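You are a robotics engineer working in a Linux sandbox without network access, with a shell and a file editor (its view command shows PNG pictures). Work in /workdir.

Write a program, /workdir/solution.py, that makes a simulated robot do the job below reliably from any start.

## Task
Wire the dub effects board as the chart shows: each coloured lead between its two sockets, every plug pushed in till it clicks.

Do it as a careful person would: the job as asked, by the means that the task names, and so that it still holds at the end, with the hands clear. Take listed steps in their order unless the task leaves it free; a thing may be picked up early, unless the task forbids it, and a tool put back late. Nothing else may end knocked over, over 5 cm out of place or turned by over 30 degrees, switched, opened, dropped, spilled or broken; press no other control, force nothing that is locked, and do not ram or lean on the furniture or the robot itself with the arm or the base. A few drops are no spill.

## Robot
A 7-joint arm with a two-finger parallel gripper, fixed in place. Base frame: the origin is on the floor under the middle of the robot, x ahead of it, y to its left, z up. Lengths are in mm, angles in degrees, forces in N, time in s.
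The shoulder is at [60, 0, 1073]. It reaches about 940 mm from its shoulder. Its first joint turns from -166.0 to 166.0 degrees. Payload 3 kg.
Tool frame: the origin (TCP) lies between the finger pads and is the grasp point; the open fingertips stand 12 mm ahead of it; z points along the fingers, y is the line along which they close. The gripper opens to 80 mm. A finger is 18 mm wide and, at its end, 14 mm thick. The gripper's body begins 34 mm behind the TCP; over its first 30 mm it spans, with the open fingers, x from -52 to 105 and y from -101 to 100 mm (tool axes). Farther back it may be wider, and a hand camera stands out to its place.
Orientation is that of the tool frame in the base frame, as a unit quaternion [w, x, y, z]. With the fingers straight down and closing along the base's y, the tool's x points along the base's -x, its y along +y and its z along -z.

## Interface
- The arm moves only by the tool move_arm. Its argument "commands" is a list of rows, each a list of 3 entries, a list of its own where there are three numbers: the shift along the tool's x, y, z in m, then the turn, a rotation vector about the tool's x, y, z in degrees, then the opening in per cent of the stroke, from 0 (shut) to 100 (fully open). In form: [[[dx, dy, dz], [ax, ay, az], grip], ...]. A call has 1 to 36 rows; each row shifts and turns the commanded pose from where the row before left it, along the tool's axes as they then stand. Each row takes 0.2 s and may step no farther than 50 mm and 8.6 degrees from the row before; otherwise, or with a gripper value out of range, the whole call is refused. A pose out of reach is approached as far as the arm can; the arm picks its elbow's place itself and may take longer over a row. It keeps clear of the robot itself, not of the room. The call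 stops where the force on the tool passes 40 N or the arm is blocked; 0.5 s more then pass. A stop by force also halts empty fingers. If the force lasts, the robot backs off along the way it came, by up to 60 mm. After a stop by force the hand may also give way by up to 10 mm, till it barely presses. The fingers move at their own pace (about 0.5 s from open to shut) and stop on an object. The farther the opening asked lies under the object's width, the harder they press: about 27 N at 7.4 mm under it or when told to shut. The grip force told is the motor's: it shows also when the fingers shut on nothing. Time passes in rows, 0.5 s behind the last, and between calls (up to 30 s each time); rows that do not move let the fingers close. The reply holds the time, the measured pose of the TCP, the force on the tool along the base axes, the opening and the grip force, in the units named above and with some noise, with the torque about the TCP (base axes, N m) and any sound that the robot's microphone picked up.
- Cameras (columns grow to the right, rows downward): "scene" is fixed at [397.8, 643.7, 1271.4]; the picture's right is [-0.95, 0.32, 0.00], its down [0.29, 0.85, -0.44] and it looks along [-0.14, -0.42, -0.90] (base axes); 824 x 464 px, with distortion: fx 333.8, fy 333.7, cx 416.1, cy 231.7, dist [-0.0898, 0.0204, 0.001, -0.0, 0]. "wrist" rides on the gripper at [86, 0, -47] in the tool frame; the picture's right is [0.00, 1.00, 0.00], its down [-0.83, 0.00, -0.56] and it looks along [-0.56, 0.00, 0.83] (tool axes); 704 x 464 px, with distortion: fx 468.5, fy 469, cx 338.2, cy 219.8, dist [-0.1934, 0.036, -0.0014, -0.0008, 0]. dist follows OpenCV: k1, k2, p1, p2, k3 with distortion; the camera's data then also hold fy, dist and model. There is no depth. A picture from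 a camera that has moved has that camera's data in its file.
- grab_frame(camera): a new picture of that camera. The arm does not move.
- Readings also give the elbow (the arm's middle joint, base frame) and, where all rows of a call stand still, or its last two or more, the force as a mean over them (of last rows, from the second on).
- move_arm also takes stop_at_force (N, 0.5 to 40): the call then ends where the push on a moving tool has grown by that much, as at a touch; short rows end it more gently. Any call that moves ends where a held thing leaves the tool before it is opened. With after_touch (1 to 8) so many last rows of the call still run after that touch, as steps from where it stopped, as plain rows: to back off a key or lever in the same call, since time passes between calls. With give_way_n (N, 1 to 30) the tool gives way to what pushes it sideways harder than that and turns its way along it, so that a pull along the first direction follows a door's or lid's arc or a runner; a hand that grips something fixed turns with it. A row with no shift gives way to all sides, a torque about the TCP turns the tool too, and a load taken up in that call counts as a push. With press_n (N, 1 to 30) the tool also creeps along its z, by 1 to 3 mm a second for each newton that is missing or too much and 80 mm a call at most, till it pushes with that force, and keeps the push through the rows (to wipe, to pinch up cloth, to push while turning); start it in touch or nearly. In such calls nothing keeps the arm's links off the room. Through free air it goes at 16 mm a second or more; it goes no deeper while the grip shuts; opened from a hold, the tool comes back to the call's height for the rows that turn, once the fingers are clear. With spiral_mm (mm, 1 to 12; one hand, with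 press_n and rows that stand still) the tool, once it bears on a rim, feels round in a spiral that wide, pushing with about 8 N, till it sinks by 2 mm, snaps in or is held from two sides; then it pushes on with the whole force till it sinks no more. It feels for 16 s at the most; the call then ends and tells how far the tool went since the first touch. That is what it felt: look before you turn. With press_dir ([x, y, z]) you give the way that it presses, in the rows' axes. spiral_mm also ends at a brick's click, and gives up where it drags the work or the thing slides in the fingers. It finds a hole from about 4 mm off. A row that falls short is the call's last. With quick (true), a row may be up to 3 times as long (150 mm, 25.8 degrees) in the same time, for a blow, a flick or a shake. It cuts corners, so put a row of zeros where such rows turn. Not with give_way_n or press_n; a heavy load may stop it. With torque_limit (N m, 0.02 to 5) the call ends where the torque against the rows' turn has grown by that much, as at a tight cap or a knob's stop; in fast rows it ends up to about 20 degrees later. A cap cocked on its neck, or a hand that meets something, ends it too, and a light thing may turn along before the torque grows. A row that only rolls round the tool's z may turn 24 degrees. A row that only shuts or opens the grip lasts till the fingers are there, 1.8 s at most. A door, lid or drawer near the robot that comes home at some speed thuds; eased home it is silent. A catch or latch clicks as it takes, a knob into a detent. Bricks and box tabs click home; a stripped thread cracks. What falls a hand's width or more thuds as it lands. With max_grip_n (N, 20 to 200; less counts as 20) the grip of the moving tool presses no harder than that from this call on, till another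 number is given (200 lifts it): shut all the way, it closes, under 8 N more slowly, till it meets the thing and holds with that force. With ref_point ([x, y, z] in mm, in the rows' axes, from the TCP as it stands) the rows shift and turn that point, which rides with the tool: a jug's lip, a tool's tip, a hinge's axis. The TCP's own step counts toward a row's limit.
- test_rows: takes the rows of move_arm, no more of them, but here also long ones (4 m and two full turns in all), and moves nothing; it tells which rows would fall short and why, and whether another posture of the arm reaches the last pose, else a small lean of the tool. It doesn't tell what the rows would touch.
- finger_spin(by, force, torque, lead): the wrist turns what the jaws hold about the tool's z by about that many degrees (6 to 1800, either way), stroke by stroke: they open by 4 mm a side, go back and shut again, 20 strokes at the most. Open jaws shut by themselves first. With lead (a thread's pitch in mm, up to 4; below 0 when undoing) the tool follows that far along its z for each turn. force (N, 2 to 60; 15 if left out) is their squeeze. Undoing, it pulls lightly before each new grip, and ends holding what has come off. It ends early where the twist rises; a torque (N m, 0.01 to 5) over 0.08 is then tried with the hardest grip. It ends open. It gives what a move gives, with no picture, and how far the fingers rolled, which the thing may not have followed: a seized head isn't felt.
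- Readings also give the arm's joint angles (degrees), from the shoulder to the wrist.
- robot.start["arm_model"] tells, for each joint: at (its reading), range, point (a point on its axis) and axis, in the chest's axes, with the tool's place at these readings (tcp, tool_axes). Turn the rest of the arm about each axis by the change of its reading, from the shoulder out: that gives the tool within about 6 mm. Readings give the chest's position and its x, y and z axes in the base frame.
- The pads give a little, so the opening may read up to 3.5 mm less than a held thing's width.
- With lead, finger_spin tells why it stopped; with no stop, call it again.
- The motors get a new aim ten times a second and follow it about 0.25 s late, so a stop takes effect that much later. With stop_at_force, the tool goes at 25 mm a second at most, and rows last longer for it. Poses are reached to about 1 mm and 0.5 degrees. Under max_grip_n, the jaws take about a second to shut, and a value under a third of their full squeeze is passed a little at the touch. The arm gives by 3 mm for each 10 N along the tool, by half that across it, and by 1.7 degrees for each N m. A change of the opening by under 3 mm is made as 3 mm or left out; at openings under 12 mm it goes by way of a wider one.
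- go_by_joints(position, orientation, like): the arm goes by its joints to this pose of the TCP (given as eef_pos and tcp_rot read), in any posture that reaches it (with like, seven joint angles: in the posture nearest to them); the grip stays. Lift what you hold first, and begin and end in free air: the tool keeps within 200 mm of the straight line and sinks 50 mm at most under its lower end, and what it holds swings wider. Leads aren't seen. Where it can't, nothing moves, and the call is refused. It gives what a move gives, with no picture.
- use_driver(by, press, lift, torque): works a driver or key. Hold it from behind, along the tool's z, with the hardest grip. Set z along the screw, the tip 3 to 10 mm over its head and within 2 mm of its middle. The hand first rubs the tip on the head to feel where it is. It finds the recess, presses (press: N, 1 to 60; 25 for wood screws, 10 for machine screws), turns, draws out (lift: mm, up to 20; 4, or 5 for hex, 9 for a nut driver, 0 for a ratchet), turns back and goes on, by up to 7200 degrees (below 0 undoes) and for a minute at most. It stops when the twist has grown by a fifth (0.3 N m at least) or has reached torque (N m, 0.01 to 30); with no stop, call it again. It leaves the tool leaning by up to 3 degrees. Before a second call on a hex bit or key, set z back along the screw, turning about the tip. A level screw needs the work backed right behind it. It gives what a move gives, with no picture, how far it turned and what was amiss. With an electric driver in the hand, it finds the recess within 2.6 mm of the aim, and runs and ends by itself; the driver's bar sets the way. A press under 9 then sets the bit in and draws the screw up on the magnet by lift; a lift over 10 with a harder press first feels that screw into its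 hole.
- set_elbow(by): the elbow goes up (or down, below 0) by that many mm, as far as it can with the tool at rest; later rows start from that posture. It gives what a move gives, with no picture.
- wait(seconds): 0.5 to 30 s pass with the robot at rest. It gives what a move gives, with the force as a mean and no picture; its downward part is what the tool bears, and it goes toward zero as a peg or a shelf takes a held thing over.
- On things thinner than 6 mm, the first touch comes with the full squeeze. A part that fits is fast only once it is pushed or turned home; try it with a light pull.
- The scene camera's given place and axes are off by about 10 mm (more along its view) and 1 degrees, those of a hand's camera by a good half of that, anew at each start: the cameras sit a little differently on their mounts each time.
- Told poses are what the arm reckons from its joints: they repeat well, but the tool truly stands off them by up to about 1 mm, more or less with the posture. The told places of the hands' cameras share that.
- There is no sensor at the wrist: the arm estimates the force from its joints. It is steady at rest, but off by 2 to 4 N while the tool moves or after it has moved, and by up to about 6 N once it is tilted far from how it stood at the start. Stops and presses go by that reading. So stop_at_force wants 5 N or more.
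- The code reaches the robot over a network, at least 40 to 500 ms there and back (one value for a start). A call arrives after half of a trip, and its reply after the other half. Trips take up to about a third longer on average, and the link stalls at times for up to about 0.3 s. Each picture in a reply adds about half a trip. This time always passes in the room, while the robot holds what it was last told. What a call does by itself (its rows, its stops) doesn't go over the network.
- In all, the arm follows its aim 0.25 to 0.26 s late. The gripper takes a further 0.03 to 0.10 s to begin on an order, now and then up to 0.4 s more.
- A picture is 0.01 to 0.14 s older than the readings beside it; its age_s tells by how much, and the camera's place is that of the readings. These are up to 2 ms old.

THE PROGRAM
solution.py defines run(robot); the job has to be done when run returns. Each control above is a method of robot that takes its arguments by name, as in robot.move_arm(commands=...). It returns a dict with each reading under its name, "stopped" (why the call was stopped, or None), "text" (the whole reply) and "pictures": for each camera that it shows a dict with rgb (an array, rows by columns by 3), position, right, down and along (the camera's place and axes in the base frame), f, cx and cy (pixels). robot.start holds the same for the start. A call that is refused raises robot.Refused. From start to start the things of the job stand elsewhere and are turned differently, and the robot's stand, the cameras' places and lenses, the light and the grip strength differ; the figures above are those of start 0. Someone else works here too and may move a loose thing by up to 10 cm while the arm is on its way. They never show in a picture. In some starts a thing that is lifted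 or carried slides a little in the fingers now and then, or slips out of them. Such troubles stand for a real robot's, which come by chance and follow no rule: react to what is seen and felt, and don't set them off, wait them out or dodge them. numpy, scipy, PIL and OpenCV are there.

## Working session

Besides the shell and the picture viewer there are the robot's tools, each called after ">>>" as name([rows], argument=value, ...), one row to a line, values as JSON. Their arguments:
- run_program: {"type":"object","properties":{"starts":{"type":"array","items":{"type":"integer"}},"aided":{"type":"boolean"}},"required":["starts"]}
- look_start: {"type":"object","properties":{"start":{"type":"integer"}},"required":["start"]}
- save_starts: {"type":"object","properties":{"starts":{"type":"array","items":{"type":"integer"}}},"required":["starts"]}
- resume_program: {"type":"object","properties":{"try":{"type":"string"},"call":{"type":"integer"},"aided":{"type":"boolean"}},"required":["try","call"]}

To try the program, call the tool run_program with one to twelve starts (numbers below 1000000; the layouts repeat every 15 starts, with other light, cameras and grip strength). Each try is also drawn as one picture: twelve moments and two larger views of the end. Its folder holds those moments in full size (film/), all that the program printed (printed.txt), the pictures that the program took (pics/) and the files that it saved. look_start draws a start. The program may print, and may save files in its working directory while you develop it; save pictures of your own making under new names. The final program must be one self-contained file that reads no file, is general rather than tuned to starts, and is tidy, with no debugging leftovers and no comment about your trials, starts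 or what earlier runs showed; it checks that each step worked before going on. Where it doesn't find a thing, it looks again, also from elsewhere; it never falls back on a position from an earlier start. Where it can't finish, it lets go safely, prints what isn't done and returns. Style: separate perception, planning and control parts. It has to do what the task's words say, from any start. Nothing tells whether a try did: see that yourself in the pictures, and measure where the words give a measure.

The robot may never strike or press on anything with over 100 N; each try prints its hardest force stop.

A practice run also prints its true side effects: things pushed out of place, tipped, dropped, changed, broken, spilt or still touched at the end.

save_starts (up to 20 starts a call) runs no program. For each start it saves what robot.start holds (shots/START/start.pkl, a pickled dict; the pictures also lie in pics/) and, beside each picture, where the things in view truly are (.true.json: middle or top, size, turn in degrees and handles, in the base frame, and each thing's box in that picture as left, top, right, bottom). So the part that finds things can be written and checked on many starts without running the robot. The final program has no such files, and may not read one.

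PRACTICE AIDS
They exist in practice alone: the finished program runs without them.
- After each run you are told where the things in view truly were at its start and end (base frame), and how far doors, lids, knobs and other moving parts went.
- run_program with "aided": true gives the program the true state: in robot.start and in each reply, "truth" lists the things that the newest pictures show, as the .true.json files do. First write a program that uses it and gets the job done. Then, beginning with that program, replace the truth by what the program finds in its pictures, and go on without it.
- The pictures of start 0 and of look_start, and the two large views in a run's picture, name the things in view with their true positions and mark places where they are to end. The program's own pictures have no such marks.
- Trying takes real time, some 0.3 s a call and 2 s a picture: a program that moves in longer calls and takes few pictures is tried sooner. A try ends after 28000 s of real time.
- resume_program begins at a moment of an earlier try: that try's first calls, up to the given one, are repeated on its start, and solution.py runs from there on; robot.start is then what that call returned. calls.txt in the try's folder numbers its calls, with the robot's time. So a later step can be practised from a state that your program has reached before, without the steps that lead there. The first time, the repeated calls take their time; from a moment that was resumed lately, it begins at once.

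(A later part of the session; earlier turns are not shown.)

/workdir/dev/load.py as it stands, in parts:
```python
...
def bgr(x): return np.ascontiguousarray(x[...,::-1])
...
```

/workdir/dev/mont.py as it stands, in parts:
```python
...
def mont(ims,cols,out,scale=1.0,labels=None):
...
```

View /workdir/tmp/a.png

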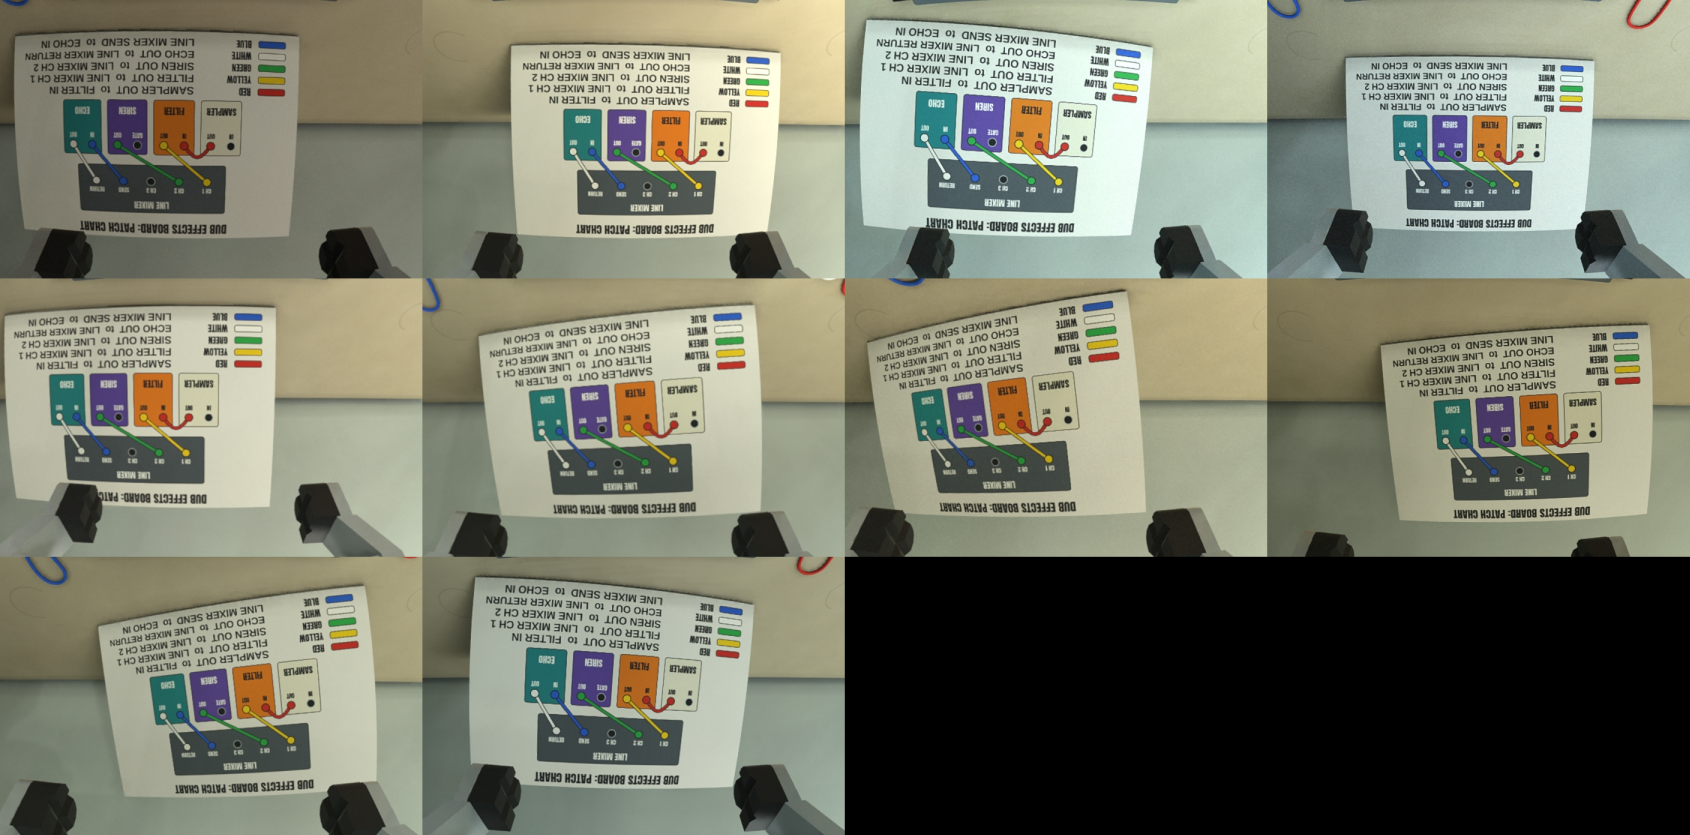

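```bash
cd /workdir && ls -la . src dev tmp runs | head -150 && cat src/00_head.py src/10_geometry.py src/20_view.py
```

```text
.:
total 52
drwxr-xr-x  9 agent agent  4096 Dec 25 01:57 .
drwxr-xr-x 22 root  root   4096 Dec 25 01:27 ..
drwxr-xr-x  2 agent agent  4096 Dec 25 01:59 dev
drwxr-xr-x  2 agent agent  4096 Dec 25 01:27 pics
drwxr-xr-x 17 agent agent  4096 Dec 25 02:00 runs
drwxr-xr-x 37 agent agent  4096 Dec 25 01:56 shots
-rw-r--r--  1 agent agent 15096 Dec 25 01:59 solution.py
drwxr-xr-x  2 agent agent  4096 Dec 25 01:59 src
drwxr-xr-x  3 agent agent  4096 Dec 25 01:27 start0
drwxr-xr-x  2 agent agent  4096 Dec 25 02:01 tmp

dev:
total 48
drwxr-xr-x 2 agent agent 4096 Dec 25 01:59 .
drwxr-xr-x 9 agent agent 4096 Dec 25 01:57 ..
-rw-r--r-- 1 agent agent 3346 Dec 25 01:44 base.py
-rw-r--r-- 1 agent agent 1469 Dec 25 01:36 cam.py
-rw-r--r-- 1 agent agent 1183 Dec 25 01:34 e1.py
-rw-r--r-- 1 agent agent 1208 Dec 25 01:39 e2.py
-rw-r--r-- 1 agent agent 1093 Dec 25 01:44 e3.py
-rw-r--r-- 1 agent agent  995 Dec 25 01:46 e4.py
-rw-r--r-- 1 agent agent 1099 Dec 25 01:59 e5.py
-rw-r--r-- 1 agent agent  620 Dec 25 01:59 load.py
-rw-r--r-- 1 agent agent  751 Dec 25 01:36 mont.py
-rw-r--r-- 1 agent agent  896 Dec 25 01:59 rec.py

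runs:
total 68
drwxr-xr-x 17 agent agent 4096 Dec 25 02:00 .
drwxr-xr-x  9 agent agent 4096 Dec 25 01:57 ..
drwxr-xr-x  3 agent agent 4096 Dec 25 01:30 002_start1
drwxr-xr-x  4 agent agent 4096 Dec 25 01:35 003_start0
drwxr-xr-x  4 agent agent 4096 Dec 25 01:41 004_start0
drwxr-xr-x  4 agent agent 4096 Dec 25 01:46 005_start0
drwxr-xr-x  4 agent agent 4096 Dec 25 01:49 006_start0
drwxr-xr-x  4 agent agent 4096 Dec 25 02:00 008_start10
drwxr-xr-x  4 agent agent 4096 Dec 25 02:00 008_start14
drwxr-xr-x  4 agent agent 4096 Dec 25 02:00 008_start19
drwxr-xr-x  4 agent agent 4096 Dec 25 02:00 008_start2
drwxr-xr-x  4 agent agent 4096 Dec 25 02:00 008_start20
drwxr-xr-x  4 agent agent 4096 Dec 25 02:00 008_start21
drwxr-xr-x  4 agent agent 4096 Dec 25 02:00 008_start27
drwxr-xr-x  4 agent agent 4096 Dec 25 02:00 008_start33
drwxr-xr-x  4 agent agent 4096 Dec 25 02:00 008_start7
drwxr-xr-x  4 agent agent 4096 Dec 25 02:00 008_start8

src:
total 32
drwxr-xr-x 2 agent agent 4096 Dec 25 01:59 .
drwxr-xr-x 9 agent agent 4096 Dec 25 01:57 ..
-rw-r--r-- 1 agent agent 2197 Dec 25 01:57 00_head.py
-rw-r--r-- 1 agent agent 2599 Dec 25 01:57 10_geometry.py
-rw-r--r-- 1 agent agent 3623 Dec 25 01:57 20_view.py
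-rw-r--r-- 1 agent agent 6045 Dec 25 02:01 30_board.py
-rw-r--r-- 1 agent agent 2824 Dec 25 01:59 70_arm.py

tmp:
total 17632
drwxr-xr-x 2 agent agent    4096 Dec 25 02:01 .
drwxr-xr-x 9 agent agent    4096 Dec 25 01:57 ..
-rw-r--r-- 1 agent agent 1622857 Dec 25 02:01 a.png
-rw-r--r-- 1 agent agent 1014871 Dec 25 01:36 b.png
-rw-r--r-- 1 agent agent    1683 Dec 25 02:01 cal8.pkl
-rw-r--r-- 1 agent agent     176 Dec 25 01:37 corr0.npy
-rw-r--r-- 1 agent agent 3241893 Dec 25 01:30 sc0.png
-rw-r--r-- 1 agent agent 3366307 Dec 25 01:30 sc1.png
-rw-r--r-- 1 agent agent 1694481 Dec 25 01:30 sc2.png
-rw-r--r-- 1 agent agent    1220 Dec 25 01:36 t1.py
-rw-r--r-- 1 agent agent    2343 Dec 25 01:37 t2.py
-rw-r--r-- 1 agent agent    1133 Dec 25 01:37 t3.py
-rw-r--r-- 1 agent agent     330 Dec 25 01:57 t4.py
-rw-r--r-- 1 agent agent    1107 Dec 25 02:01 t5.py
-rw-r--r-- 1 agent agent 4170493 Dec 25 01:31 wr0.png
-rw-r--r-- 1 agent agent 2893423 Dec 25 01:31 wr1.png
"""Wire a dub effects board with five patch leads, as its chart shows.

The plugs lie flat and the sockets face up, and the hand is too bulky to make that quarter turn
with one fixed grip. So each plug is taken from above, swung upright between the finger pads by
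easing its tip against the side of a pedal or of the mixer, and then pushed home till it clicks.

Parts: shapes, geometry, perception, planning, control, and the job that ties them together.
Lengths are in mm, angles in degrees, forces in N.
"""
from dataclasses import dataclass

import cv2
import numpy as np
from scipy.optimize import least_squares
from scipy.spatial.transform import Rotation

# ------------------------------------------------------------------------------------- shapes

COLOURS = ("red", "yellow", "green", "white", "blue")

# The board in its own frame: u runs along the pedals' sockets from SAMPLER to ECHO, v from the
# pedals to the mixer, and heights count from the common top of the pedals and the mixer.
SOCKETS = {
    "SAMPLER IN": (-158, 0), "SAMPLER OUT": (-118, 0), "FILTER IN": (-66, 0), "FILTER OUT": (-26, 0),
    "SIREN GATE": (26, 0), "SIREN OUT": (66, 0), "ECHO IN": (118, 0), "ECHO OUT": (158, 0),
    "CH 1": (-112, 80), "CH 2": (-56, 80), "CH 3": (0, 80), "SEND": (56, 80), "RETURN": (112, 80),
}
DIALS = [(u, 118) for u in (-112, -56, 0, 56, 112)]
PEDAL_U = (-138, -46, 46, 138)
PEDAL_HALF_WIDTH, PEDAL_FRONT, PEDAL_BACK = 39, -97, 19
MIXER_HALF_WIDTH, MIXER_FRONT, MIXER_BACK = 148, 43, 153
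PLATE_HALF_WIDTH, PLATE_FRONT, PLATE_BACK, PLATE_TOP = 194, -110, 178, -30
SWITCH_V, SWITCH_RADIUS, SWITCH_HEIGHT = -68, 8, 14
TABLE_TOP = -40
USUAL_TOP_HEIGHT = 770      # where the search for the board begins; the height is then measured

# A plug, as radius over the distance from its tip: pin, barrel, taper, boot.
PIN_LENGTH, PIN_RADIUS = 30.0, 3.17
BARREL_END, BARREL_RADIUS = 62.0, 7.5
PLUG_LENGTH = 78.0
CORD_RADIUS, CORD_LENGTH = 2.4, 300.0

# The hand camera's nominal place and axes (right, down, along) in the tool frame.
CAMERA_AT = np.array([86.0, 0.0, -47.0])
CAMERA_AXES = np.array([[0.0, -0.827, -0.562], [1.0, 0.0, 0.0], [0.0, -0.562, 0.827]])

UP = np.array([0.0, 0.0, 1.0])


# ----------------------------------------------------------------------------------- geometry

def unit(v):
    v = np.asarray(v, float)
    return v / np.maximum(np.linalg.norm(v, axis=-1, keepdims=True), 1e-12)


def sind(angle):
    return np.sin(np.radians(angle))


def cosd(angle):
    return np.cos(np.radians(angle))


def wrap(angle):
    return (angle + 180.0) % 360.0 - 180.0


def heading(v):
    return float(np.degrees(np.arctan2(v[1], v[0])))


def level(yaw):
    """The level unit vector with this heading."""
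    return np.array([cosd(yaw), sind(yaw), 0.0])


def angle_between(a, b):
    return float(np.degrees(np.arccos(np.clip(unit(a) @ unit(b), -1, 1))))


def turn(axis, angle):
    return Rotation.from_rotvec(unit(axis) * np.radians(angle)).as_matrix()


def tool_axes(yaw, lean=0.0):
    """Fingers down, camera side towards `yaw`; a positive lean lowers the camera side."""
    x = level(yaw)
    return np.column_stack([x, np.cross(-UP, x), -UP]) @ turn([0, 1, 0], -lean)


def normals_of(axis):
    """Two unit vectors at right angles to `axis` and to each other."""
    first = unit(np.cross(axis, UP if abs(axis[2]) < 0.9 else [1.0, 0.0, 0.0]))
    return first, np.cross(axis, first)


@dataclass
class Pose:
    """A place and axes (as columns) in the base frame."""
    at: np.ndarray
    axes: np.ndarray

    def world(self, points):
        return np.asarray(points, float) @ self.axes.T + self.at

    def local(self, points):
        return (np.asarray(points, float) - self.at) @ self.axes

    def shifted(self, by):
        return Pose(self.at + by, self.axes)


class Board(Pose):
    def __init__(self, origin, yaw):
        super().__init__(np.asarray(origin, float), turn(UP, yaw))
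        self.yaw = yaw

    def point(self, u, v, height=0.0):
        return self.world([u, v, height])

    def socket(self, name):
        return self.point(*SOCKETS[name])

    @property
    def table_z(self):
        return self.at[2] + TABLE_TOP


@dataclass
class Plug:
    """A plug's tip, and its axis, which points from the cord to the tip."""
    tip: np.ndarray
    axis: np.ndarray
    score: float = 0.0

    def at(self, s):
        """The point(s) on the axis `s` behind the tip."""
        return self.tip - np.multiply.outer(s, self.axis)

    @property
    def middle(self):
        return self.at((PIN_LENGTH + BARREL_END) / 2)

    def seen_from(self, pose):
        return Plug(pose.local(self.tip), self.axis @ pose.axes, self.score)

    def carried_by(self, pose):
        return Plug(pose.world(self.tip), pose.axes @ self.axis, self.score)


# ---------------------------------------------------------------------- perception: pictures

class View:
    """One picture with its camera. `mount` corrects the told place: a shift and a turn (rad)."""

    def __init__(self, picture, mount=np.zeros(6)):
        self.picture = picture
        self.rgb = np.asarray(picture["rgb"])
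        left, _, right = np.linalg.svd(np.column_stack([picture[k] for k in ("right", "down", "along")]))
        self.told = Pose(np.array(picture["position"], float), left @ right)
        self.focal = np.array([picture["f"], picture.get("fy", picture["f"])], float)
        self.centre = np.array([picture["cx"], picture["cy"]], float)
        self.dist = np.array(picture.get("dist", np.zeros(5)), float)
        self.remount(mount)

    def remount(self, mount):
        self.at = self.told.world(mount[:3])
        self.axes = self.told.axes @ Rotation.from_rotvec(mount[3:]).as_matrix()
        return self

    def pixels(self, points):
        """Where points show in the picture; those far outside the field land far outside it."""
        local = (np.asarray(points, float) - self.at) @ self.axes
        depth = np.maximum(local[..., 2], 1e-3)
        x, y = local[..., 0] / depth, local[..., 1] / depth
        k1, k2, p1, p2, k3 = self.dist
        r2 = np.minimum(x * x + y * y, 3.0)
        gain = 1 + r2 * (k1 + r2 * (k2 + r2 * k3))
        bent = np.stack([x * gain + 2 * p1 * x * y + p2 * (r2 + 2 * x * x),
                         y * gain + 2 * p2 * x * y + p1 * (r2 + 2 * y * y)], -1)
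        return np.clip(bent * self.focal + self.centre, -9000, 9000)

    def rays(self, pixels):
        matrix = np.array([[self.focal[0], 0, self.centre[0]], [0, self.focal[1], self.centre[1]], [0, 0, 1]])
        flat = cv2.undistortPointsIter(np.asarray(pixels, float).reshape(-1, 1, 2), matrix, self.dist,
                                       None, None, (3, 30, 1e-8)).reshape(-1, 2)
        return unit(np.column_stack([flat, np.ones(len(flat))]) @ self.axes.T)

    def on_level(self, pixels, z):
        rays = self.rays(pixels)
        return self.at + rays * ((z - self.at[2]) / np.minimum(rays[:, 2], -1e-3))[:, None]

    def inside(self, pixels, margin=0):
        height, width = self.rgb.shape[:2]
        return ((pixels[..., 0] >= margin) & (pixels[..., 0] <= width - 1 - margin)
                & (pixels[..., 1] >= margin) & (pixels[..., 1] <= height - 1 - margin))

    def unwarp(self, image, points):
        """The image's values at a grid of points in space."""
        return sample(image, self.pixels(points))


def sample(image, pixels, outside=0.0):
    """Interpolated values of an image at an array of pixels of any shape."""
    flat = np.asarray(pixels, np.float32).reshape(-1, 2)
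    count = len(flat)
    flat = np.pad(flat, ((0, -count % 1024), (0, 0))).reshape(-1, 1024, 2)
    values = cv2.remap(image, flat, None, cv2.INTER_LINEAR, borderValue=(outside,) * 4)
    return values.reshape((-1,) + image.shape[2:])[:count].reshape(pixels.shape[:-1] + image.shape[2:])


def grid(frame, us, vs, height=0.0):
    """Points of a frame's plane: rows follow `vs`, columns `us`."""
    u, v = np.meshgrid(us, vs)
    return frame.world(np.stack([u, v, np.full_like(u, height, float)], -1))


def ramp(value, low, high):
    return np.clip((value - low) / (high - low), 0.0, 1.0).astype(np.float32)


def hue_sat_value(rgb):
    hsv = cv2.cvtColor(np.asarray(rgb, np.float32) / 255, cv2.COLOR_RGB2HSV)
    return hsv[..., 0], hsv[..., 1], hsv[..., 2]


def near_hue(hue, middle, full, none):
    return ramp(np.abs(wrap(hue - middle)), none, full)
```

```bash
cd /workdir && cat src/30_board.py src/70_arm.py dev/load.py dev/rec.py dev/e5.py dev/mont.py tmp/t5.py
```

```text
# --------------------------------------------------------------------- perception: the board

def pedal_colours(rgb):
    """How orange, purple and teal each pixel is: the FILTER, SIREN and ECHO pedals."""
    hue, sat, value = hue_sat_value(cv2.GaussianBlur(rgb, (0, 0), 0.8))
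    lit = ramp(value, 0.04, 0.10)
    return np.dstack([near_hue(hue, 28, 12, 20) * ramp(sat, 0.55, 0.70) * lit,
                      near_hue(hue, 272, 25, 40) * ramp(sat, 0.20, 0.35) * lit,
                      near_hue(hue, 172, 25, 40) * ramp(sat, 0.30, 0.45) * lit])


def spot_board(view, z, near=None):
    """The board's rough pose from its three coloured pedals, and how well they fit (up to 1)."""
    cell, span = (5.0, 900.0) if near is None else (2.0, 320.0)
    middle = np.array([0.0, 0.0, z]) if near is None else np.array([near.at[0], near.at[1], z])
    yaws = np.arange(0, 360, 4.0) if near is None else near.yaw + np.arange(-12, 12.1, 1.0)
    steps = np.arange(-span, span + 1, cell)
    plan = view.unwarp(pedal_colours(view.rgb), grid(Board(middle, 0.0), steps, steps))
    pivot = (len(steps) - 1) / 2
    size = (round(2 * PEDAL_HALF_WIDTH / cell) | 1, round((PEDAL_BACK - PEDAL_FRONT) / cell) | 1)
    pitch = round((PEDAL_U[2] - PEDAL_U[1]) / cell)
    best = (None, -1.0)
    for yaw in yaws:
        turned = cv2.warpAffine(plan, cv2.getRotationMatrix2D((pivot, pivot), yaw, 1.0), plan.shape[:2])
        cover = cv2.blur(turned, size)
        fit = (np.roll(cover[..., 0], pitch, 1) + cover[..., 1] + np.roll(cover[..., 2], -pitch, 1)) / 3
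        row, column = np.unravel_index(np.argmax(fit), fit.shape)
        if fit[row, column] > best[1]:
            origin = Board(middle, yaw).point(steps[column] - PEDAL_U[2], steps[row] - (PEDAL_BACK + PEDAL_FRONT) / 2)
            best = (Board(origin, yaw), float(fit[row, column]))
    return best


MARK_CELL = 0.4
NUT_HEIGHT = 0.6
MARKS = np.array([(u, v, NUT_HEIGHT) for u, v in SOCKETS.values()] + [(u, v, 0.0) for u, v in DIALS])


def mark_patterns():
    """Pattern and mask of a socket (a dark hole in a nut) and of a dial (a light ring)."""
    patterns = []
    for outer, inner, shade in ((5.4, 0.0, lambda r: ramp(r, 2.9, 3.9)),
                                (11.5, 6.8, lambda r: np.exp(-((r - 9.1) / 0.8) ** 2) + 0.3 * ramp(r, 9, 10))):
        steps = np.arange(-np.ceil(outer / MARK_CELL), np.ceil(outer / MARK_CELL) + 1) * MARK_CELL
        radius = np.hypot(*np.meshgrid(steps, steps))
        patterns.append((shade(radius).astype(np.float32), ((radius <= outer) & (radius >= inner)).astype(np.float32)))
    return patterns


def peak_of(surface):
    """The highest point of a surface to a fraction of a cell: (column, row), or None at its rim."""
    row, column = np.unravel_index(np.argmax(surface), surface.shape)
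    if not (0 < row < surface.shape[0] - 1 and 0 < column < surface.shape[1] - 1):
        return None
    return np.array([index + 0.5 * (a - c) / min(a - 2 * b + c, -1e-6) for index, (a, b, c) in
                     ((column, surface[row, column - 1:column + 2]), (row, surface[row - 1:row + 2, column]))])


def find_marks(view, board, common, single):
    """{mark: pixel} of the sockets and dials, `common` off as a whole and `single` off each."""
    grey = cv2.cvtColor(view.rgb, cv2.COLOR_RGB2GRAY).astype(np.float32)
    reach, patterns, matches = round((common + single) / MARK_CELL), mark_patterns(), []
    for index, (u, v, height) in enumerate(MARKS):
        pattern, mask = patterns[index >= len(SOCKETS)]
        half = reach + len(pattern) // 2
        steps = np.arange(-half, half + 1) * MARK_CELL
        patch = view.unwarp(grey, grid(board, u + steps, v + steps, height))
        match = np.nan_to_num(cv2.matchTemplate(patch, pattern, cv2.TM_CCOEFF_NORMED, mask=mask), posinf=0, neginf=0)
        matches.append(np.where(np.abs(match) > 1, 0, match))
    near = round(single / MARK_CELL)
    window = np.ones((near | 1, near | 1), np.uint8)
    votes = sum(cv2.dilate(np.maximum(match, 0) ** 4, window) for match in matches)
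    votes = cv2.GaussianBlur(votes, (0, 0), near / 3)[near:2 * reach + 1 - near, near:2 * reach + 1 - near]
    row, column = np.unravel_index(np.argmax(votes), votes.shape)
    found = {}
    for index, match in enumerate(matches):
        part = match[row:row + 2 * near + 1, column:column + 2 * near + 1]
        peak = peak_of(part)
        if peak is not None and part.max() > 0.75:
            offset = (peak + [column, row] - reach) * MARK_CELL
            pixel = view.pixels(board.world(MARKS[index] + [*offset, 0]))
            if view.inside(pixel, 15):
                found[index] = pixel
    return found


def calibrate(views, board):
    """The board's pose and the camera's true mount, fitted to the marks in several views.

    Also returns the number of views in which enough marks agree with the fit.
    """
    fit = np.r_[np.zeros(6), board.at, board.yaw]
    spread = np.array([8, 8, 8, 0.015, 0.015, 0.015])
    good_views = 0
    for common, single in ((22, 5), (6, 2.5), (0.8, 1.6)):
        seen = [(view, find_marks(view.remount(fit[:6]), Board(fit[6:9], fit[9]), common, single)) for view in views]
        seen = [(view, MARKS[list(marks)], np.array(list(marks.values()))) for view, marks in seen if len(marks) >= 4]
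        if not seen:
            return board, np.zeros(6), 0

        def misses(x):
            return [view.remount(x[:6]).pixels(Board(x[6:9], x[9]).world(marks)) - pixels for view, marks, pixels in seen]

        def residuals(x):
            return np.r_[np.concatenate(misses(x)).ravel(), 0.5 * x[:6] / spread]

        for scale in (common / 2, 0.6):
            fit = least_squares(residuals, fit, loss="soft_l1" if scale > 1 else "cauchy", f_scale=scale,
                                x_scale=np.r_[spread, 8, 8, 8, 1]).x
        good_views = sum(np.sum(np.linalg.norm(miss, axis=1) < 2.0) >= 5 for miss in misses(fit))
    for view in views:
        view.remount(fit[:6])
    return Board(fit[6:9], fit[9]), fit[:6], int(good_views)


# ------------------------------------------------------------------------------------ control

class Arm:
    """Moves the tool through poses, keeping track of the pose that it was last told to hold."""

    MOST_ROWS = 36

    def __init__(self, robot):
        self.robot = robot
        self.reading = robot.start
        self.aim = self.pose
        self.opening = min(100.0, self.gap / 0.8)
        self.mount = np.zeros(6)
        self.heard = []

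    @property
    def pose(self):
        w, x, y, z = self.reading["tcp_rot"]
        return Pose(np.array(self.reading["eef_pos"], float), Rotation.from_quat([x, y, z, w]).as_matrix())

    @property
    def force(self):
        return np.array(self.reading["contact_force"], float)

    @property
    def gap(self):
        return float(self.reading["finger_gap"])

    def rows(self, poses, step, swing):
        """Rows that lead from the aim through the poses, each with the pose that it ends at."""
        rows, here = [], self.aim
        for goal in poses:
            spin = Rotation.from_matrix(here.axes.T @ goal.axes).as_rotvec()
            count = int(np.ceil(max(np.linalg.norm(goal.at - here.at) / step, np.degrees(np.linalg.norm(spin)) / swing, 1)))
            shift, spin = (goal.at - here.at) / count, spin / count
            for _ in range(count):
                row = [(shift @ here.axes / 1000).tolist(), np.degrees(spin).tolist(), self.opening]
                here = Pose(here.at + shift, here.axes @ Rotation.from_rotvec(spin).as_matrix())
                rows.append((row, here))
        return rows

    def send(self, rows, **options):
        self.reading = self.robot.move_arm(commands=rows, **options)
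        if self.reading.get("heard"):
            self.heard.append(str(self.reading["heard"]))
        return not self.reading["stopped"]

    def move(self, *poses, step=40.0, swing=8.0, **options):
        """Go through the poses; False if something stopped the tool or it fell short."""
        rows = self.rows(poses, step, swing)
        for first in range(0, len(rows), self.MOST_ROWS):
            part = rows[first:first + self.MOST_ROWS]
            ran = self.send([row for row, _ in part], **options)
            self.aim = part[-1][1]
            if not ran or np.linalg.norm(self.pose.at - self.aim.at) > 12:
                self.aim = self.pose
                return False
        return True

    def rest(self, rows=1, **options):
        return self.send([[[0, 0, 0], [0, 0, 0], self.opening]] * rows, **options)

    def open_to(self, gap):
        self.opening = float(np.clip(gap / 0.8, 0, 100))
        self.rest()

    def look(self, camera="wrist"):
        picture = self.robot.grab_frame(camera=camera)["pictures"][camera]
        return View(picture, self.mount if camera == "wrist" else np.zeros(6))

import glob,pickle,json,sys
sys.path.insert(0,'/workdir/dev')
from mont import mont
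for _f in sorted(glob.glob('/workdir/src/*.py')):
    exec(compile(open(_f).read(),_f,'exec'),globals())
np.set_printoptions(precision=2, suppress=True, linewidth=160)
def bgr(x): return np.ascontiguousarray(x[...,::-1])
def loadlog(run):
    L=pickle.load(open(glob.glob(f'/workdir/runs/{run:03d}_*/log.pkl')[0],'rb'))
    for l in L: l['pic']['rgb']=cv2.imdecode(l['pic']['rgb'],1)
    return L
def toolpose(l):
    w,x,y,z=l['state']['tcp_rot']; return Pose(np.array(l['state']['eef_pos']),Rotation.from_quat([x,y,z,w]).as_matrix())

import pickle
np.set_printoptions(precision=2, suppress=True, linewidth=200)
class Rec:
    """development recorder"""
    def __init__(s,robot): s.r=robot; s.start=robot.start; s.Refused=robot.Refused; s.log=[]; s.state={k:v for k,v in robot.start.items() if k!='pictures'}; s.tag=''; s.n=0; s.truth=robot.start.get('truth')
    def __getattr__(s,name):
        def call(**kw):
            r=getattr(s.r,name)(**kw); s.n+=1
            if 'eef_pos' in r: s.state={k:v for k,v in r.items() if k not in('pictures','truth','text')}
            if name=='grab_frame':
                s.truth=r.get('truth'); p=dict(r['pictures'][kw['camera']]); p['rgb']=cv2.imencode('.png',p['rgb'])[1]
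                s.log.append(dict(tag=s.tag,call=s.n,cam=kw['camera'],pic=p,truth=r.get('truth'),state=s.state))
            return r
        return call
    def save(s): pickle.dump(s.log,open('log.pkl','wb'))
def viewpose(target,yaw,lean,dist):
    axes=tool_axes(yaw,lean)
    return Pose(target-axes@(CAMERA_AXES[:,2]*dist+CAMERA_AT),axes)
def run(robot):
    robot=Rec(robot); arm=Arm(robot); arm.opening=100.
    board,f=spot_board(View(robot.start['pictures']['scene']),770)
    inward=board.yaw-90
    def shot(tag,u,v,yaw,lean,dist,h=0):
        p=viewpose(board.point(u,v,h),inward+yaw,lean,dist)
        ok=arm.move(p,p); robot.tag=tag
        print(tag,ok,arm.pose.at-p.at,np.degrees(Rotation.from_matrix(arm.pose.axes.T@p.axes).as_rotvec()),arm.reading['joint angles'])
        return arm.look()
    v=shot('board',0,20,0,-15,350)
    board,f=spot_board(v,770,board); print(board.at,board.yaw,f); inward=board.yaw-90
    shot('board',0,40,0,-28,230)
    shot('board',-60,40,55,0,260)
    shot('board',0,40,0,14,260)
    shot('board',60,40,-55,0,260)
    shot('leads',340,0,-10,-12,380,-40)
    shot('leads',300,0,-40,0,300,-40)
    shot('chart',0,330,0,32,420,80)
    shot('leads',-350,0,10,-12,400,-40)
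    shot('leads',-300,0,40,0,300,-40)
    shot('leads',-430,0,10,0,300,-40)
    robot.save()
import cv2,numpy as np,sys
def mont(ims,cols,out,scale=1.0,labels=None):
    h=max(i.shape[0] for i in ims); w=max(i.shape[1] for i in ims)
    rows=(len(ims)+cols-1)//cols
    M=np.zeros((rows*h,cols*w,3),np.uint8)
    for k,i in enumerate(ims):
        i=i.copy()
        if labels: cv2.putText(i,str(labels[k]),(5,22),0,0.7,(0,255,255),2)
        r,c=divmod(k,cols); M[r*h:r*h+i.shape[0],c*w:c*w+i.shape[1]]=i
    if scale!=1: M=cv2.resize(M,None,fx=scale,fy=scale,interpolation=cv2.INTER_AREA if scale<1 else cv2.INTER_CUBIC)
    cv2.imwrite(out,M)
if __name__=='__main__':
    out,cols,scale=sys.argv[1],int(sys.argv[2]),float(sys.argv[3]); fs=sys.argv[4:]
    mont([cv2.imread(f) for f in fs],cols,out,scale,[f.split('/')[-1][:-4] for f in fs])
exec(open('/workdir/dev/load.py').read())
import time
def log8(s):
    L=pickle.load(open(f'runs/008_start{s}/log.pkl','rb'))
    for l in L: l['pic']['rgb']=cv2.imdecode(l['pic']['rgb'],1)
    return L
out={}; ims=[]
for s in (19,20,27,33,7,10,8,2,21,14):
    L=log8(s); V=[View(l['pic']) for l in L if l['tag']=='board']; t=time.time()
    d=pickle.load(open(f'shots/{s}/start.pkl','rb')); b,f=spot_board(View(d['pictures']['scene']),770); b,f=spot_board(V[0],770,b)
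    b,m,g=calibrate(V,b); o=''
    for v in V:
        k=find_marks(v,b,.8,1.6); e=np.array([v.pixels(b.world(MARKS[i]))-p for i,p in k.items()]); o+=f' {len(k)}:{np.sqrt((e**2).mean()):.2f}'
    print(s,b.at,round(b.yaw,2),m[:3],np.degrees(m[3:]),g,o,round(time.time()-t,1))
    out[s]=(b.at,b.yaw,m); ims.append(bgr([l for l in L if l['tag']=='chart'][0]['pic']['rgb']))
pickle.dump(out,open('tmp/cal8.pkl','wb')); mont(ims,4,'tmp/a.png',0.6)
A=[]
for l in L:
    p=toolpose(l); v=View(l['pic']); A.append(np.r_[p.local(v.at),np.degrees(Rotation.from_matrix(CAMERA_AXES.T@p.axes.T@v.axes).as_rotvec())])
print(np.mean(A,0),np.std(A,0))
```

```bash
cd /workdir && cat dev/e3.py dev/e4.py dev/base.py; cat > tmp/t6.py <<'EOF'
exec(open('/workdir/dev/load.py').read())
def log8(s):
    L=pickle.load(open(f'runs/008_start{s}/log.pkl','rb'))
    for l in L: l['pic']['rgb']=cv2.imdecode(l['pic']['rgb'],1)
    return L
ims=[];lab=[]
for s in (19,20,27,7):
    L=log8(s)
    for l in L:
        if l['tag']=='leads': ims.append(bgr(l['pic']['rgb'])); lab.append(s)
mont(ims,5,'tmp/a.png',0.56,lab)
print(json.dumps(L[5]['truth'])[:2500])
EOF
python3 tmp/t6.py
```

```text
def run(robot):
    d=Dev(robot)
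    c=np.array([583,112,737.5]); a=dirv(220)
    R=toolR(220); S=51
    G=c-a*(S-39); G[2]=743.2
    d.go(G+[0,0,200],R,grip=38); d.go(G+[0,0,30],R)
    d.go(G,R,step=10); d.setgrip(0); d.say('grip')
    d.go(G+[0,0,120],R,step=20); held(d,'yellow')
    Pt=np.array([0,0,5.7]); n=-U0
    def pose(beta,phi,back=0):
        b=np.radians(beta); R=toolR(135,phi)
        ax=n*np.cos(b)-Z*np.sin(b)
        T=B(177,-35,764)-n*(2.6+back)     # centre of the tip's ball
        P=T-ax*(S-3)
        return P-R@Pt,R
    p,R=pose(25,25,10); d.go(p+Z*80,R,step=25); d.go(p,R,step=15); d.say('pre'); held(d,'yellow')
    p,R=pose(25,25,-0.5); d.go(p,R,step=3); d.say('touch'); held(d,'yellow')
    for beta,phi in ((32,25),(40,25),(50,20),(60,10),(65,0),(70,-10),(70,-20)):
        p,R=pose(beta,phi,-0.5); d.go(p,R,step=3,turn=3); d.say(f'b{beta} phi{phi} th{90-beta+phi}'); held(d,'yellow')
    d.go(d.p-n*10,step=5); d.say('back'); held(d,'yellow'); d.snap('scene')
    d.go(d.p+Z*60,toolR(135,0),step=15); d.say('up'); held(d,'yellow'); d.snap('scene')
    d.save()
def run(robot):
    d=Dev(robot); d.grip=0
    th=7; ax=np.array([np.sin(np.radians(th)),0,np.cos(np.radians(th))])
    tip=np.array([-3.2,0,16.5])+39*ax
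    d.go(d.p+Z*200,step=30)
    R=toolR(225,th)
    def at(u,v,z): return B(u,v,z)-R@tip
    d.go(at(-26,100,1030),R); held(d,'yellow'); truth(d,'yellow')
    d.go(at(-26,0,900),R,step=20); truth(d,'yellow')
    d.go(at(-26,0,780),R,step=20); d.say('above'); held(d,'yellow'); truth(d,'yellow')
    print(B(-26,0,0))
    for z in (774,771,768,764,760,755,750,747,745,743,741,739):
        d.go(at(-26,0,z),R,step=3); d.say(f'z{z}'); print([l for l in d.last['text'].split('\n') if 'sound' in l or 'heard' in l or 'click' in l], [k for k in d.last if k not in robot.start])
        if z in(771,750,739): held(d,'yellow')
    d.setgrip(30,2); d.say('open'); truth(d,'yellow')
    d.go(d.p+Z*60,step=15); d.snap(); d.go(d.p+Z*120,step=25);d.snap(); truth(d,'yellow')
    d.go(B(-26,-100,1000),step=25); d.snap(); truth(d,'yellow')
    d.save()
import numpy as np, cv2, pickle, time
from scipy.spatial.transform import Rotation as Rot
np.set_printoptions(precision=2, suppress=True, linewidth=160)

def unit(v):
    v=np.asarray(v,float); return v/np.linalg.norm(v)
def quat2R(q): return Rot.from_quat([q[1],q[2],q[3],q[0]]).as_matrix()
def R2quat(R):
    q=Rot.from_matrix(R).as_quat(); return [q[3],q[0],q[1],q[2]]
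def toolR(yaw,lean=0.0,roll=0.0):
    """tool x toward yaw; lean>0 tips the camera side down"""
    c,s=np.cos(np.radians(yaw)),np.sin(np.radians(yaw))
    x=np.array([c,s,0.]); z=np.array([0,0,-1.]); y=np.cross(z,x)
    R=np.c_[x,y,z]
    return R@Rot.from_euler('y',-lean,degrees=True).as_matrix()@Rot.from_euler('x',roll,degrees=True).as_matrix()

class Dev:
    def __init__(s,robot):
        s.r=robot; s.last=robot.start; s.grip=min(100,s.last['finger_gap']/0.8); s.log=[]
    @property
    def p(s): return np.array(s.last['eef_pos'],float)
    @property
    def R(s): return quat2R(s.last['tcp_rot'])
    def rows(s,way,step=40,turn=8,grip=None):
        g=s.grip if grip is None else grip
        p,R=s.p,s.R; rows=[]
        for P,Q in way:
            P=np.array(P,float); Q=R if Q is None else Q
            rv=Rot.from_matrix(R.T@Q).as_rotvec()
            n=max(1,int(np.ceil(max(np.linalg.norm(P-p)/step,np.degrees(np.linalg.norm(rv))/turn))))
            d=(P-p)/n; dR=Rot.from_rotvec(rv/n).as_matrix()
            for i in range(n):
                rows.append([list(map(float,R.T@d/1000)),list(map(float,np.degrees(rv/n))),float(g)]); R=R@dR
            p=P
        return rows
    def send(s,rows,**kw):
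        for i in range(0,len(rows),36):
            s.last=s.r.move_arm(commands=rows[i:i+36],**kw)
            if s.last['stopped']: print('STOP',s.last['stopped']); break
        return s.last
    def go(s,P,Q=None,step=40,turn=8,grip=None,**kw):
        if grip is not None: s.grip=grip
        s.send(s.rows([(P,Q)],step,turn),**kw)
        return s.last
    def setgrip(s,g,n=1,**kw):
        s.grip=g; s.last=s.r.move_arm(commands=[[[0,0,0],[0,0,0],g]]*n,**kw); return s.last
    def say(s,tag=''):
        l=s.last
        print(tag,'t',l['time'],'p',l['eef_pos'],'F',l['contact_force'],'T',l['wrist_torque'],'gap',l['finger_gap'],l['finger_force'],'q',l['joint angles'],'stop',l['stopped'])
    def snap(s,cam='wrist',tag=''):
        f=s.r.grab_frame(camera=cam)
        s.log.append(dict(tag=tag,cam=cam,reply={k:v for k,v in f.items()},state={k:v for k,v in s.last.items() if k!='pictures'}))
        return f
    def save(s,name='log.pkl'):
        pickle.dump(s.log,open(name,'wb'))
def dirv(a): return np.array([np.cos(np.radians(a)),np.sin(np.radians(a)),0.])
def truth(d,name,cam='scene'):
    f=d.snap(cam,name)
    for t in f['truth']:
        if name in t['name']: print('   ',{k:v for k,v in t.items() if k not in('box','size')})
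    return f
O0=np.array([404.2,432.1,0]); U0=dirv(-45); V0=dirv(45); Z=np.array([0,0,1.])
def B(u,v,z): return O0+u*U0+v*V0+z*Z
def held(d,name,show=True):
    f=d.snap('wrist',name)
    ts=[t for t in f['truth'] if t['name']==name+' plug']
    if not ts: print('  not seen'); return None
    t=min(ts,key=lambda t:np.linalg.norm(np.array(t['centre'])-d.p))
    c=d.R.T@(np.array(t['centre'])-d.p)
    print('    held centre(tool)',c,'tilt',t['tilt'],'yaw',t['yaw'],'world',t['centre'])
    return t
[{"name": "green patch lead", "centre": [208.0, 739.0, 735.0], "corners": [[270.0, 763.0, 737.0], [256.0, 785.0, 733.0], [132.0, 714.0, 737.0], [152.0, 681.0, 738.0]], "top_z": 738.0}, {"name": "green plug", "centre": [100.0, 694.0, 737.0], "size": [15.0, 15.0, 78.0], "yaw": -57.0, "tilt": 90, "foot_top_z": [729.0, 746.0]}, {"name": "green plug", "centre": [121.0, 659.0, 738.0], "size": [15.0, 15.0, 78.0], "yaw": -55.0, "tilt": 89, "foot_top_z": [728.0, 747.0]}, {"name": "white patch lead", "centre": [194.0, 692.0, 733.0], "corners": [[179.0, 614.0, 737.0], [233.0, 746.0, 732.0], [208.0, 757.0, 732.0], [143.0, 630.0, 737.0]], "top_z": 737.0}, {"name": "white plug", "centre": [126.0, 595.0, 737.0], "size": [15.0, 15.0, 78.0], "yaw": -26.0, "tilt": 90, "foot_top_z": [730.0, 745.0]}, {"name": "white plug", "centre": [163.0, 580.0, 737.0], "size": [15.0, 15.0, 78.0], "yaw": -24.0, "tilt": 90, "foot_top_z": [730.0, 745.0]}, {"name": "red patch lead", "centre": [315.0, 620.0, 733.0], "corners": [[288.0, 545.0, 737.0], [363.0, 666.0, 732.0], [341.0, 682.0, 732.0], [255.0, 568.0, 737.0]], "top_z": 737.0}, {"name": "red plug", "centre": [233.0, 537.0, 737.0], "size": [15.0, 15.0, 78.0], "yaw": -34.0, "tilt": 90, "foot_top_z": [730.0, 745.0]}, {"name": "red plug", "centre": [266.0, 514.0,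 737.0], "size": [15.0, 15.0, 78.0], "yaw": -34.0, "tilt": 90, "foot_top_z": [730.0, 745.0]}, {"name": "blue patch lead", "centre": [654.0, 246.0, 733.0], "corners": [[715.0, 270.0, 732.0], [701.0, 293.0, 732.0], [578.0, 221.0, 737.0], [600.0, 187.0, 737.0]], "top_z": 737.0}, {"name": "blue plug", "centre": [546.0, 200.0, 737.0], "size": [15.0, 15.0, 78.0], "yaw": -57.0, "tilt": 90, "foot_top_z": [730.0, 745.0]}, {"name": "blue plug", "centre": [568.0, 167.0, 737.0], "size": [15.0, 15.0, 78.0], "yaw": -57.0, "tilt": 90, "foot_top_z": [730.0, 745.0]}, {"name": "yellow patch lead", "centre": [830.0, 191.0, 733.0], "corners": [[893.0, 212.0, 732.0], [879.0, 235.0, 732.0], [753.0, 169.0, 737.0], [773.0, 134.0, 737.0]], "top_z": 737.0}, {"name": "yellow plug", "centre": [720.0, 150.0, 737.0], "size": [15.0, 15.0, 78.0], "yaw": -60.0, "tilt": 90, "foot_top_z": [730.0, 745.0]}, {"name": "yellow plug", "centre": [740.0, 115.0, 737.0], "size": [15.0, 15.0, 78.0], "yaw": -60.0, "tilt": 90, "foot_top_z": [730.0, 745.0]}]
```

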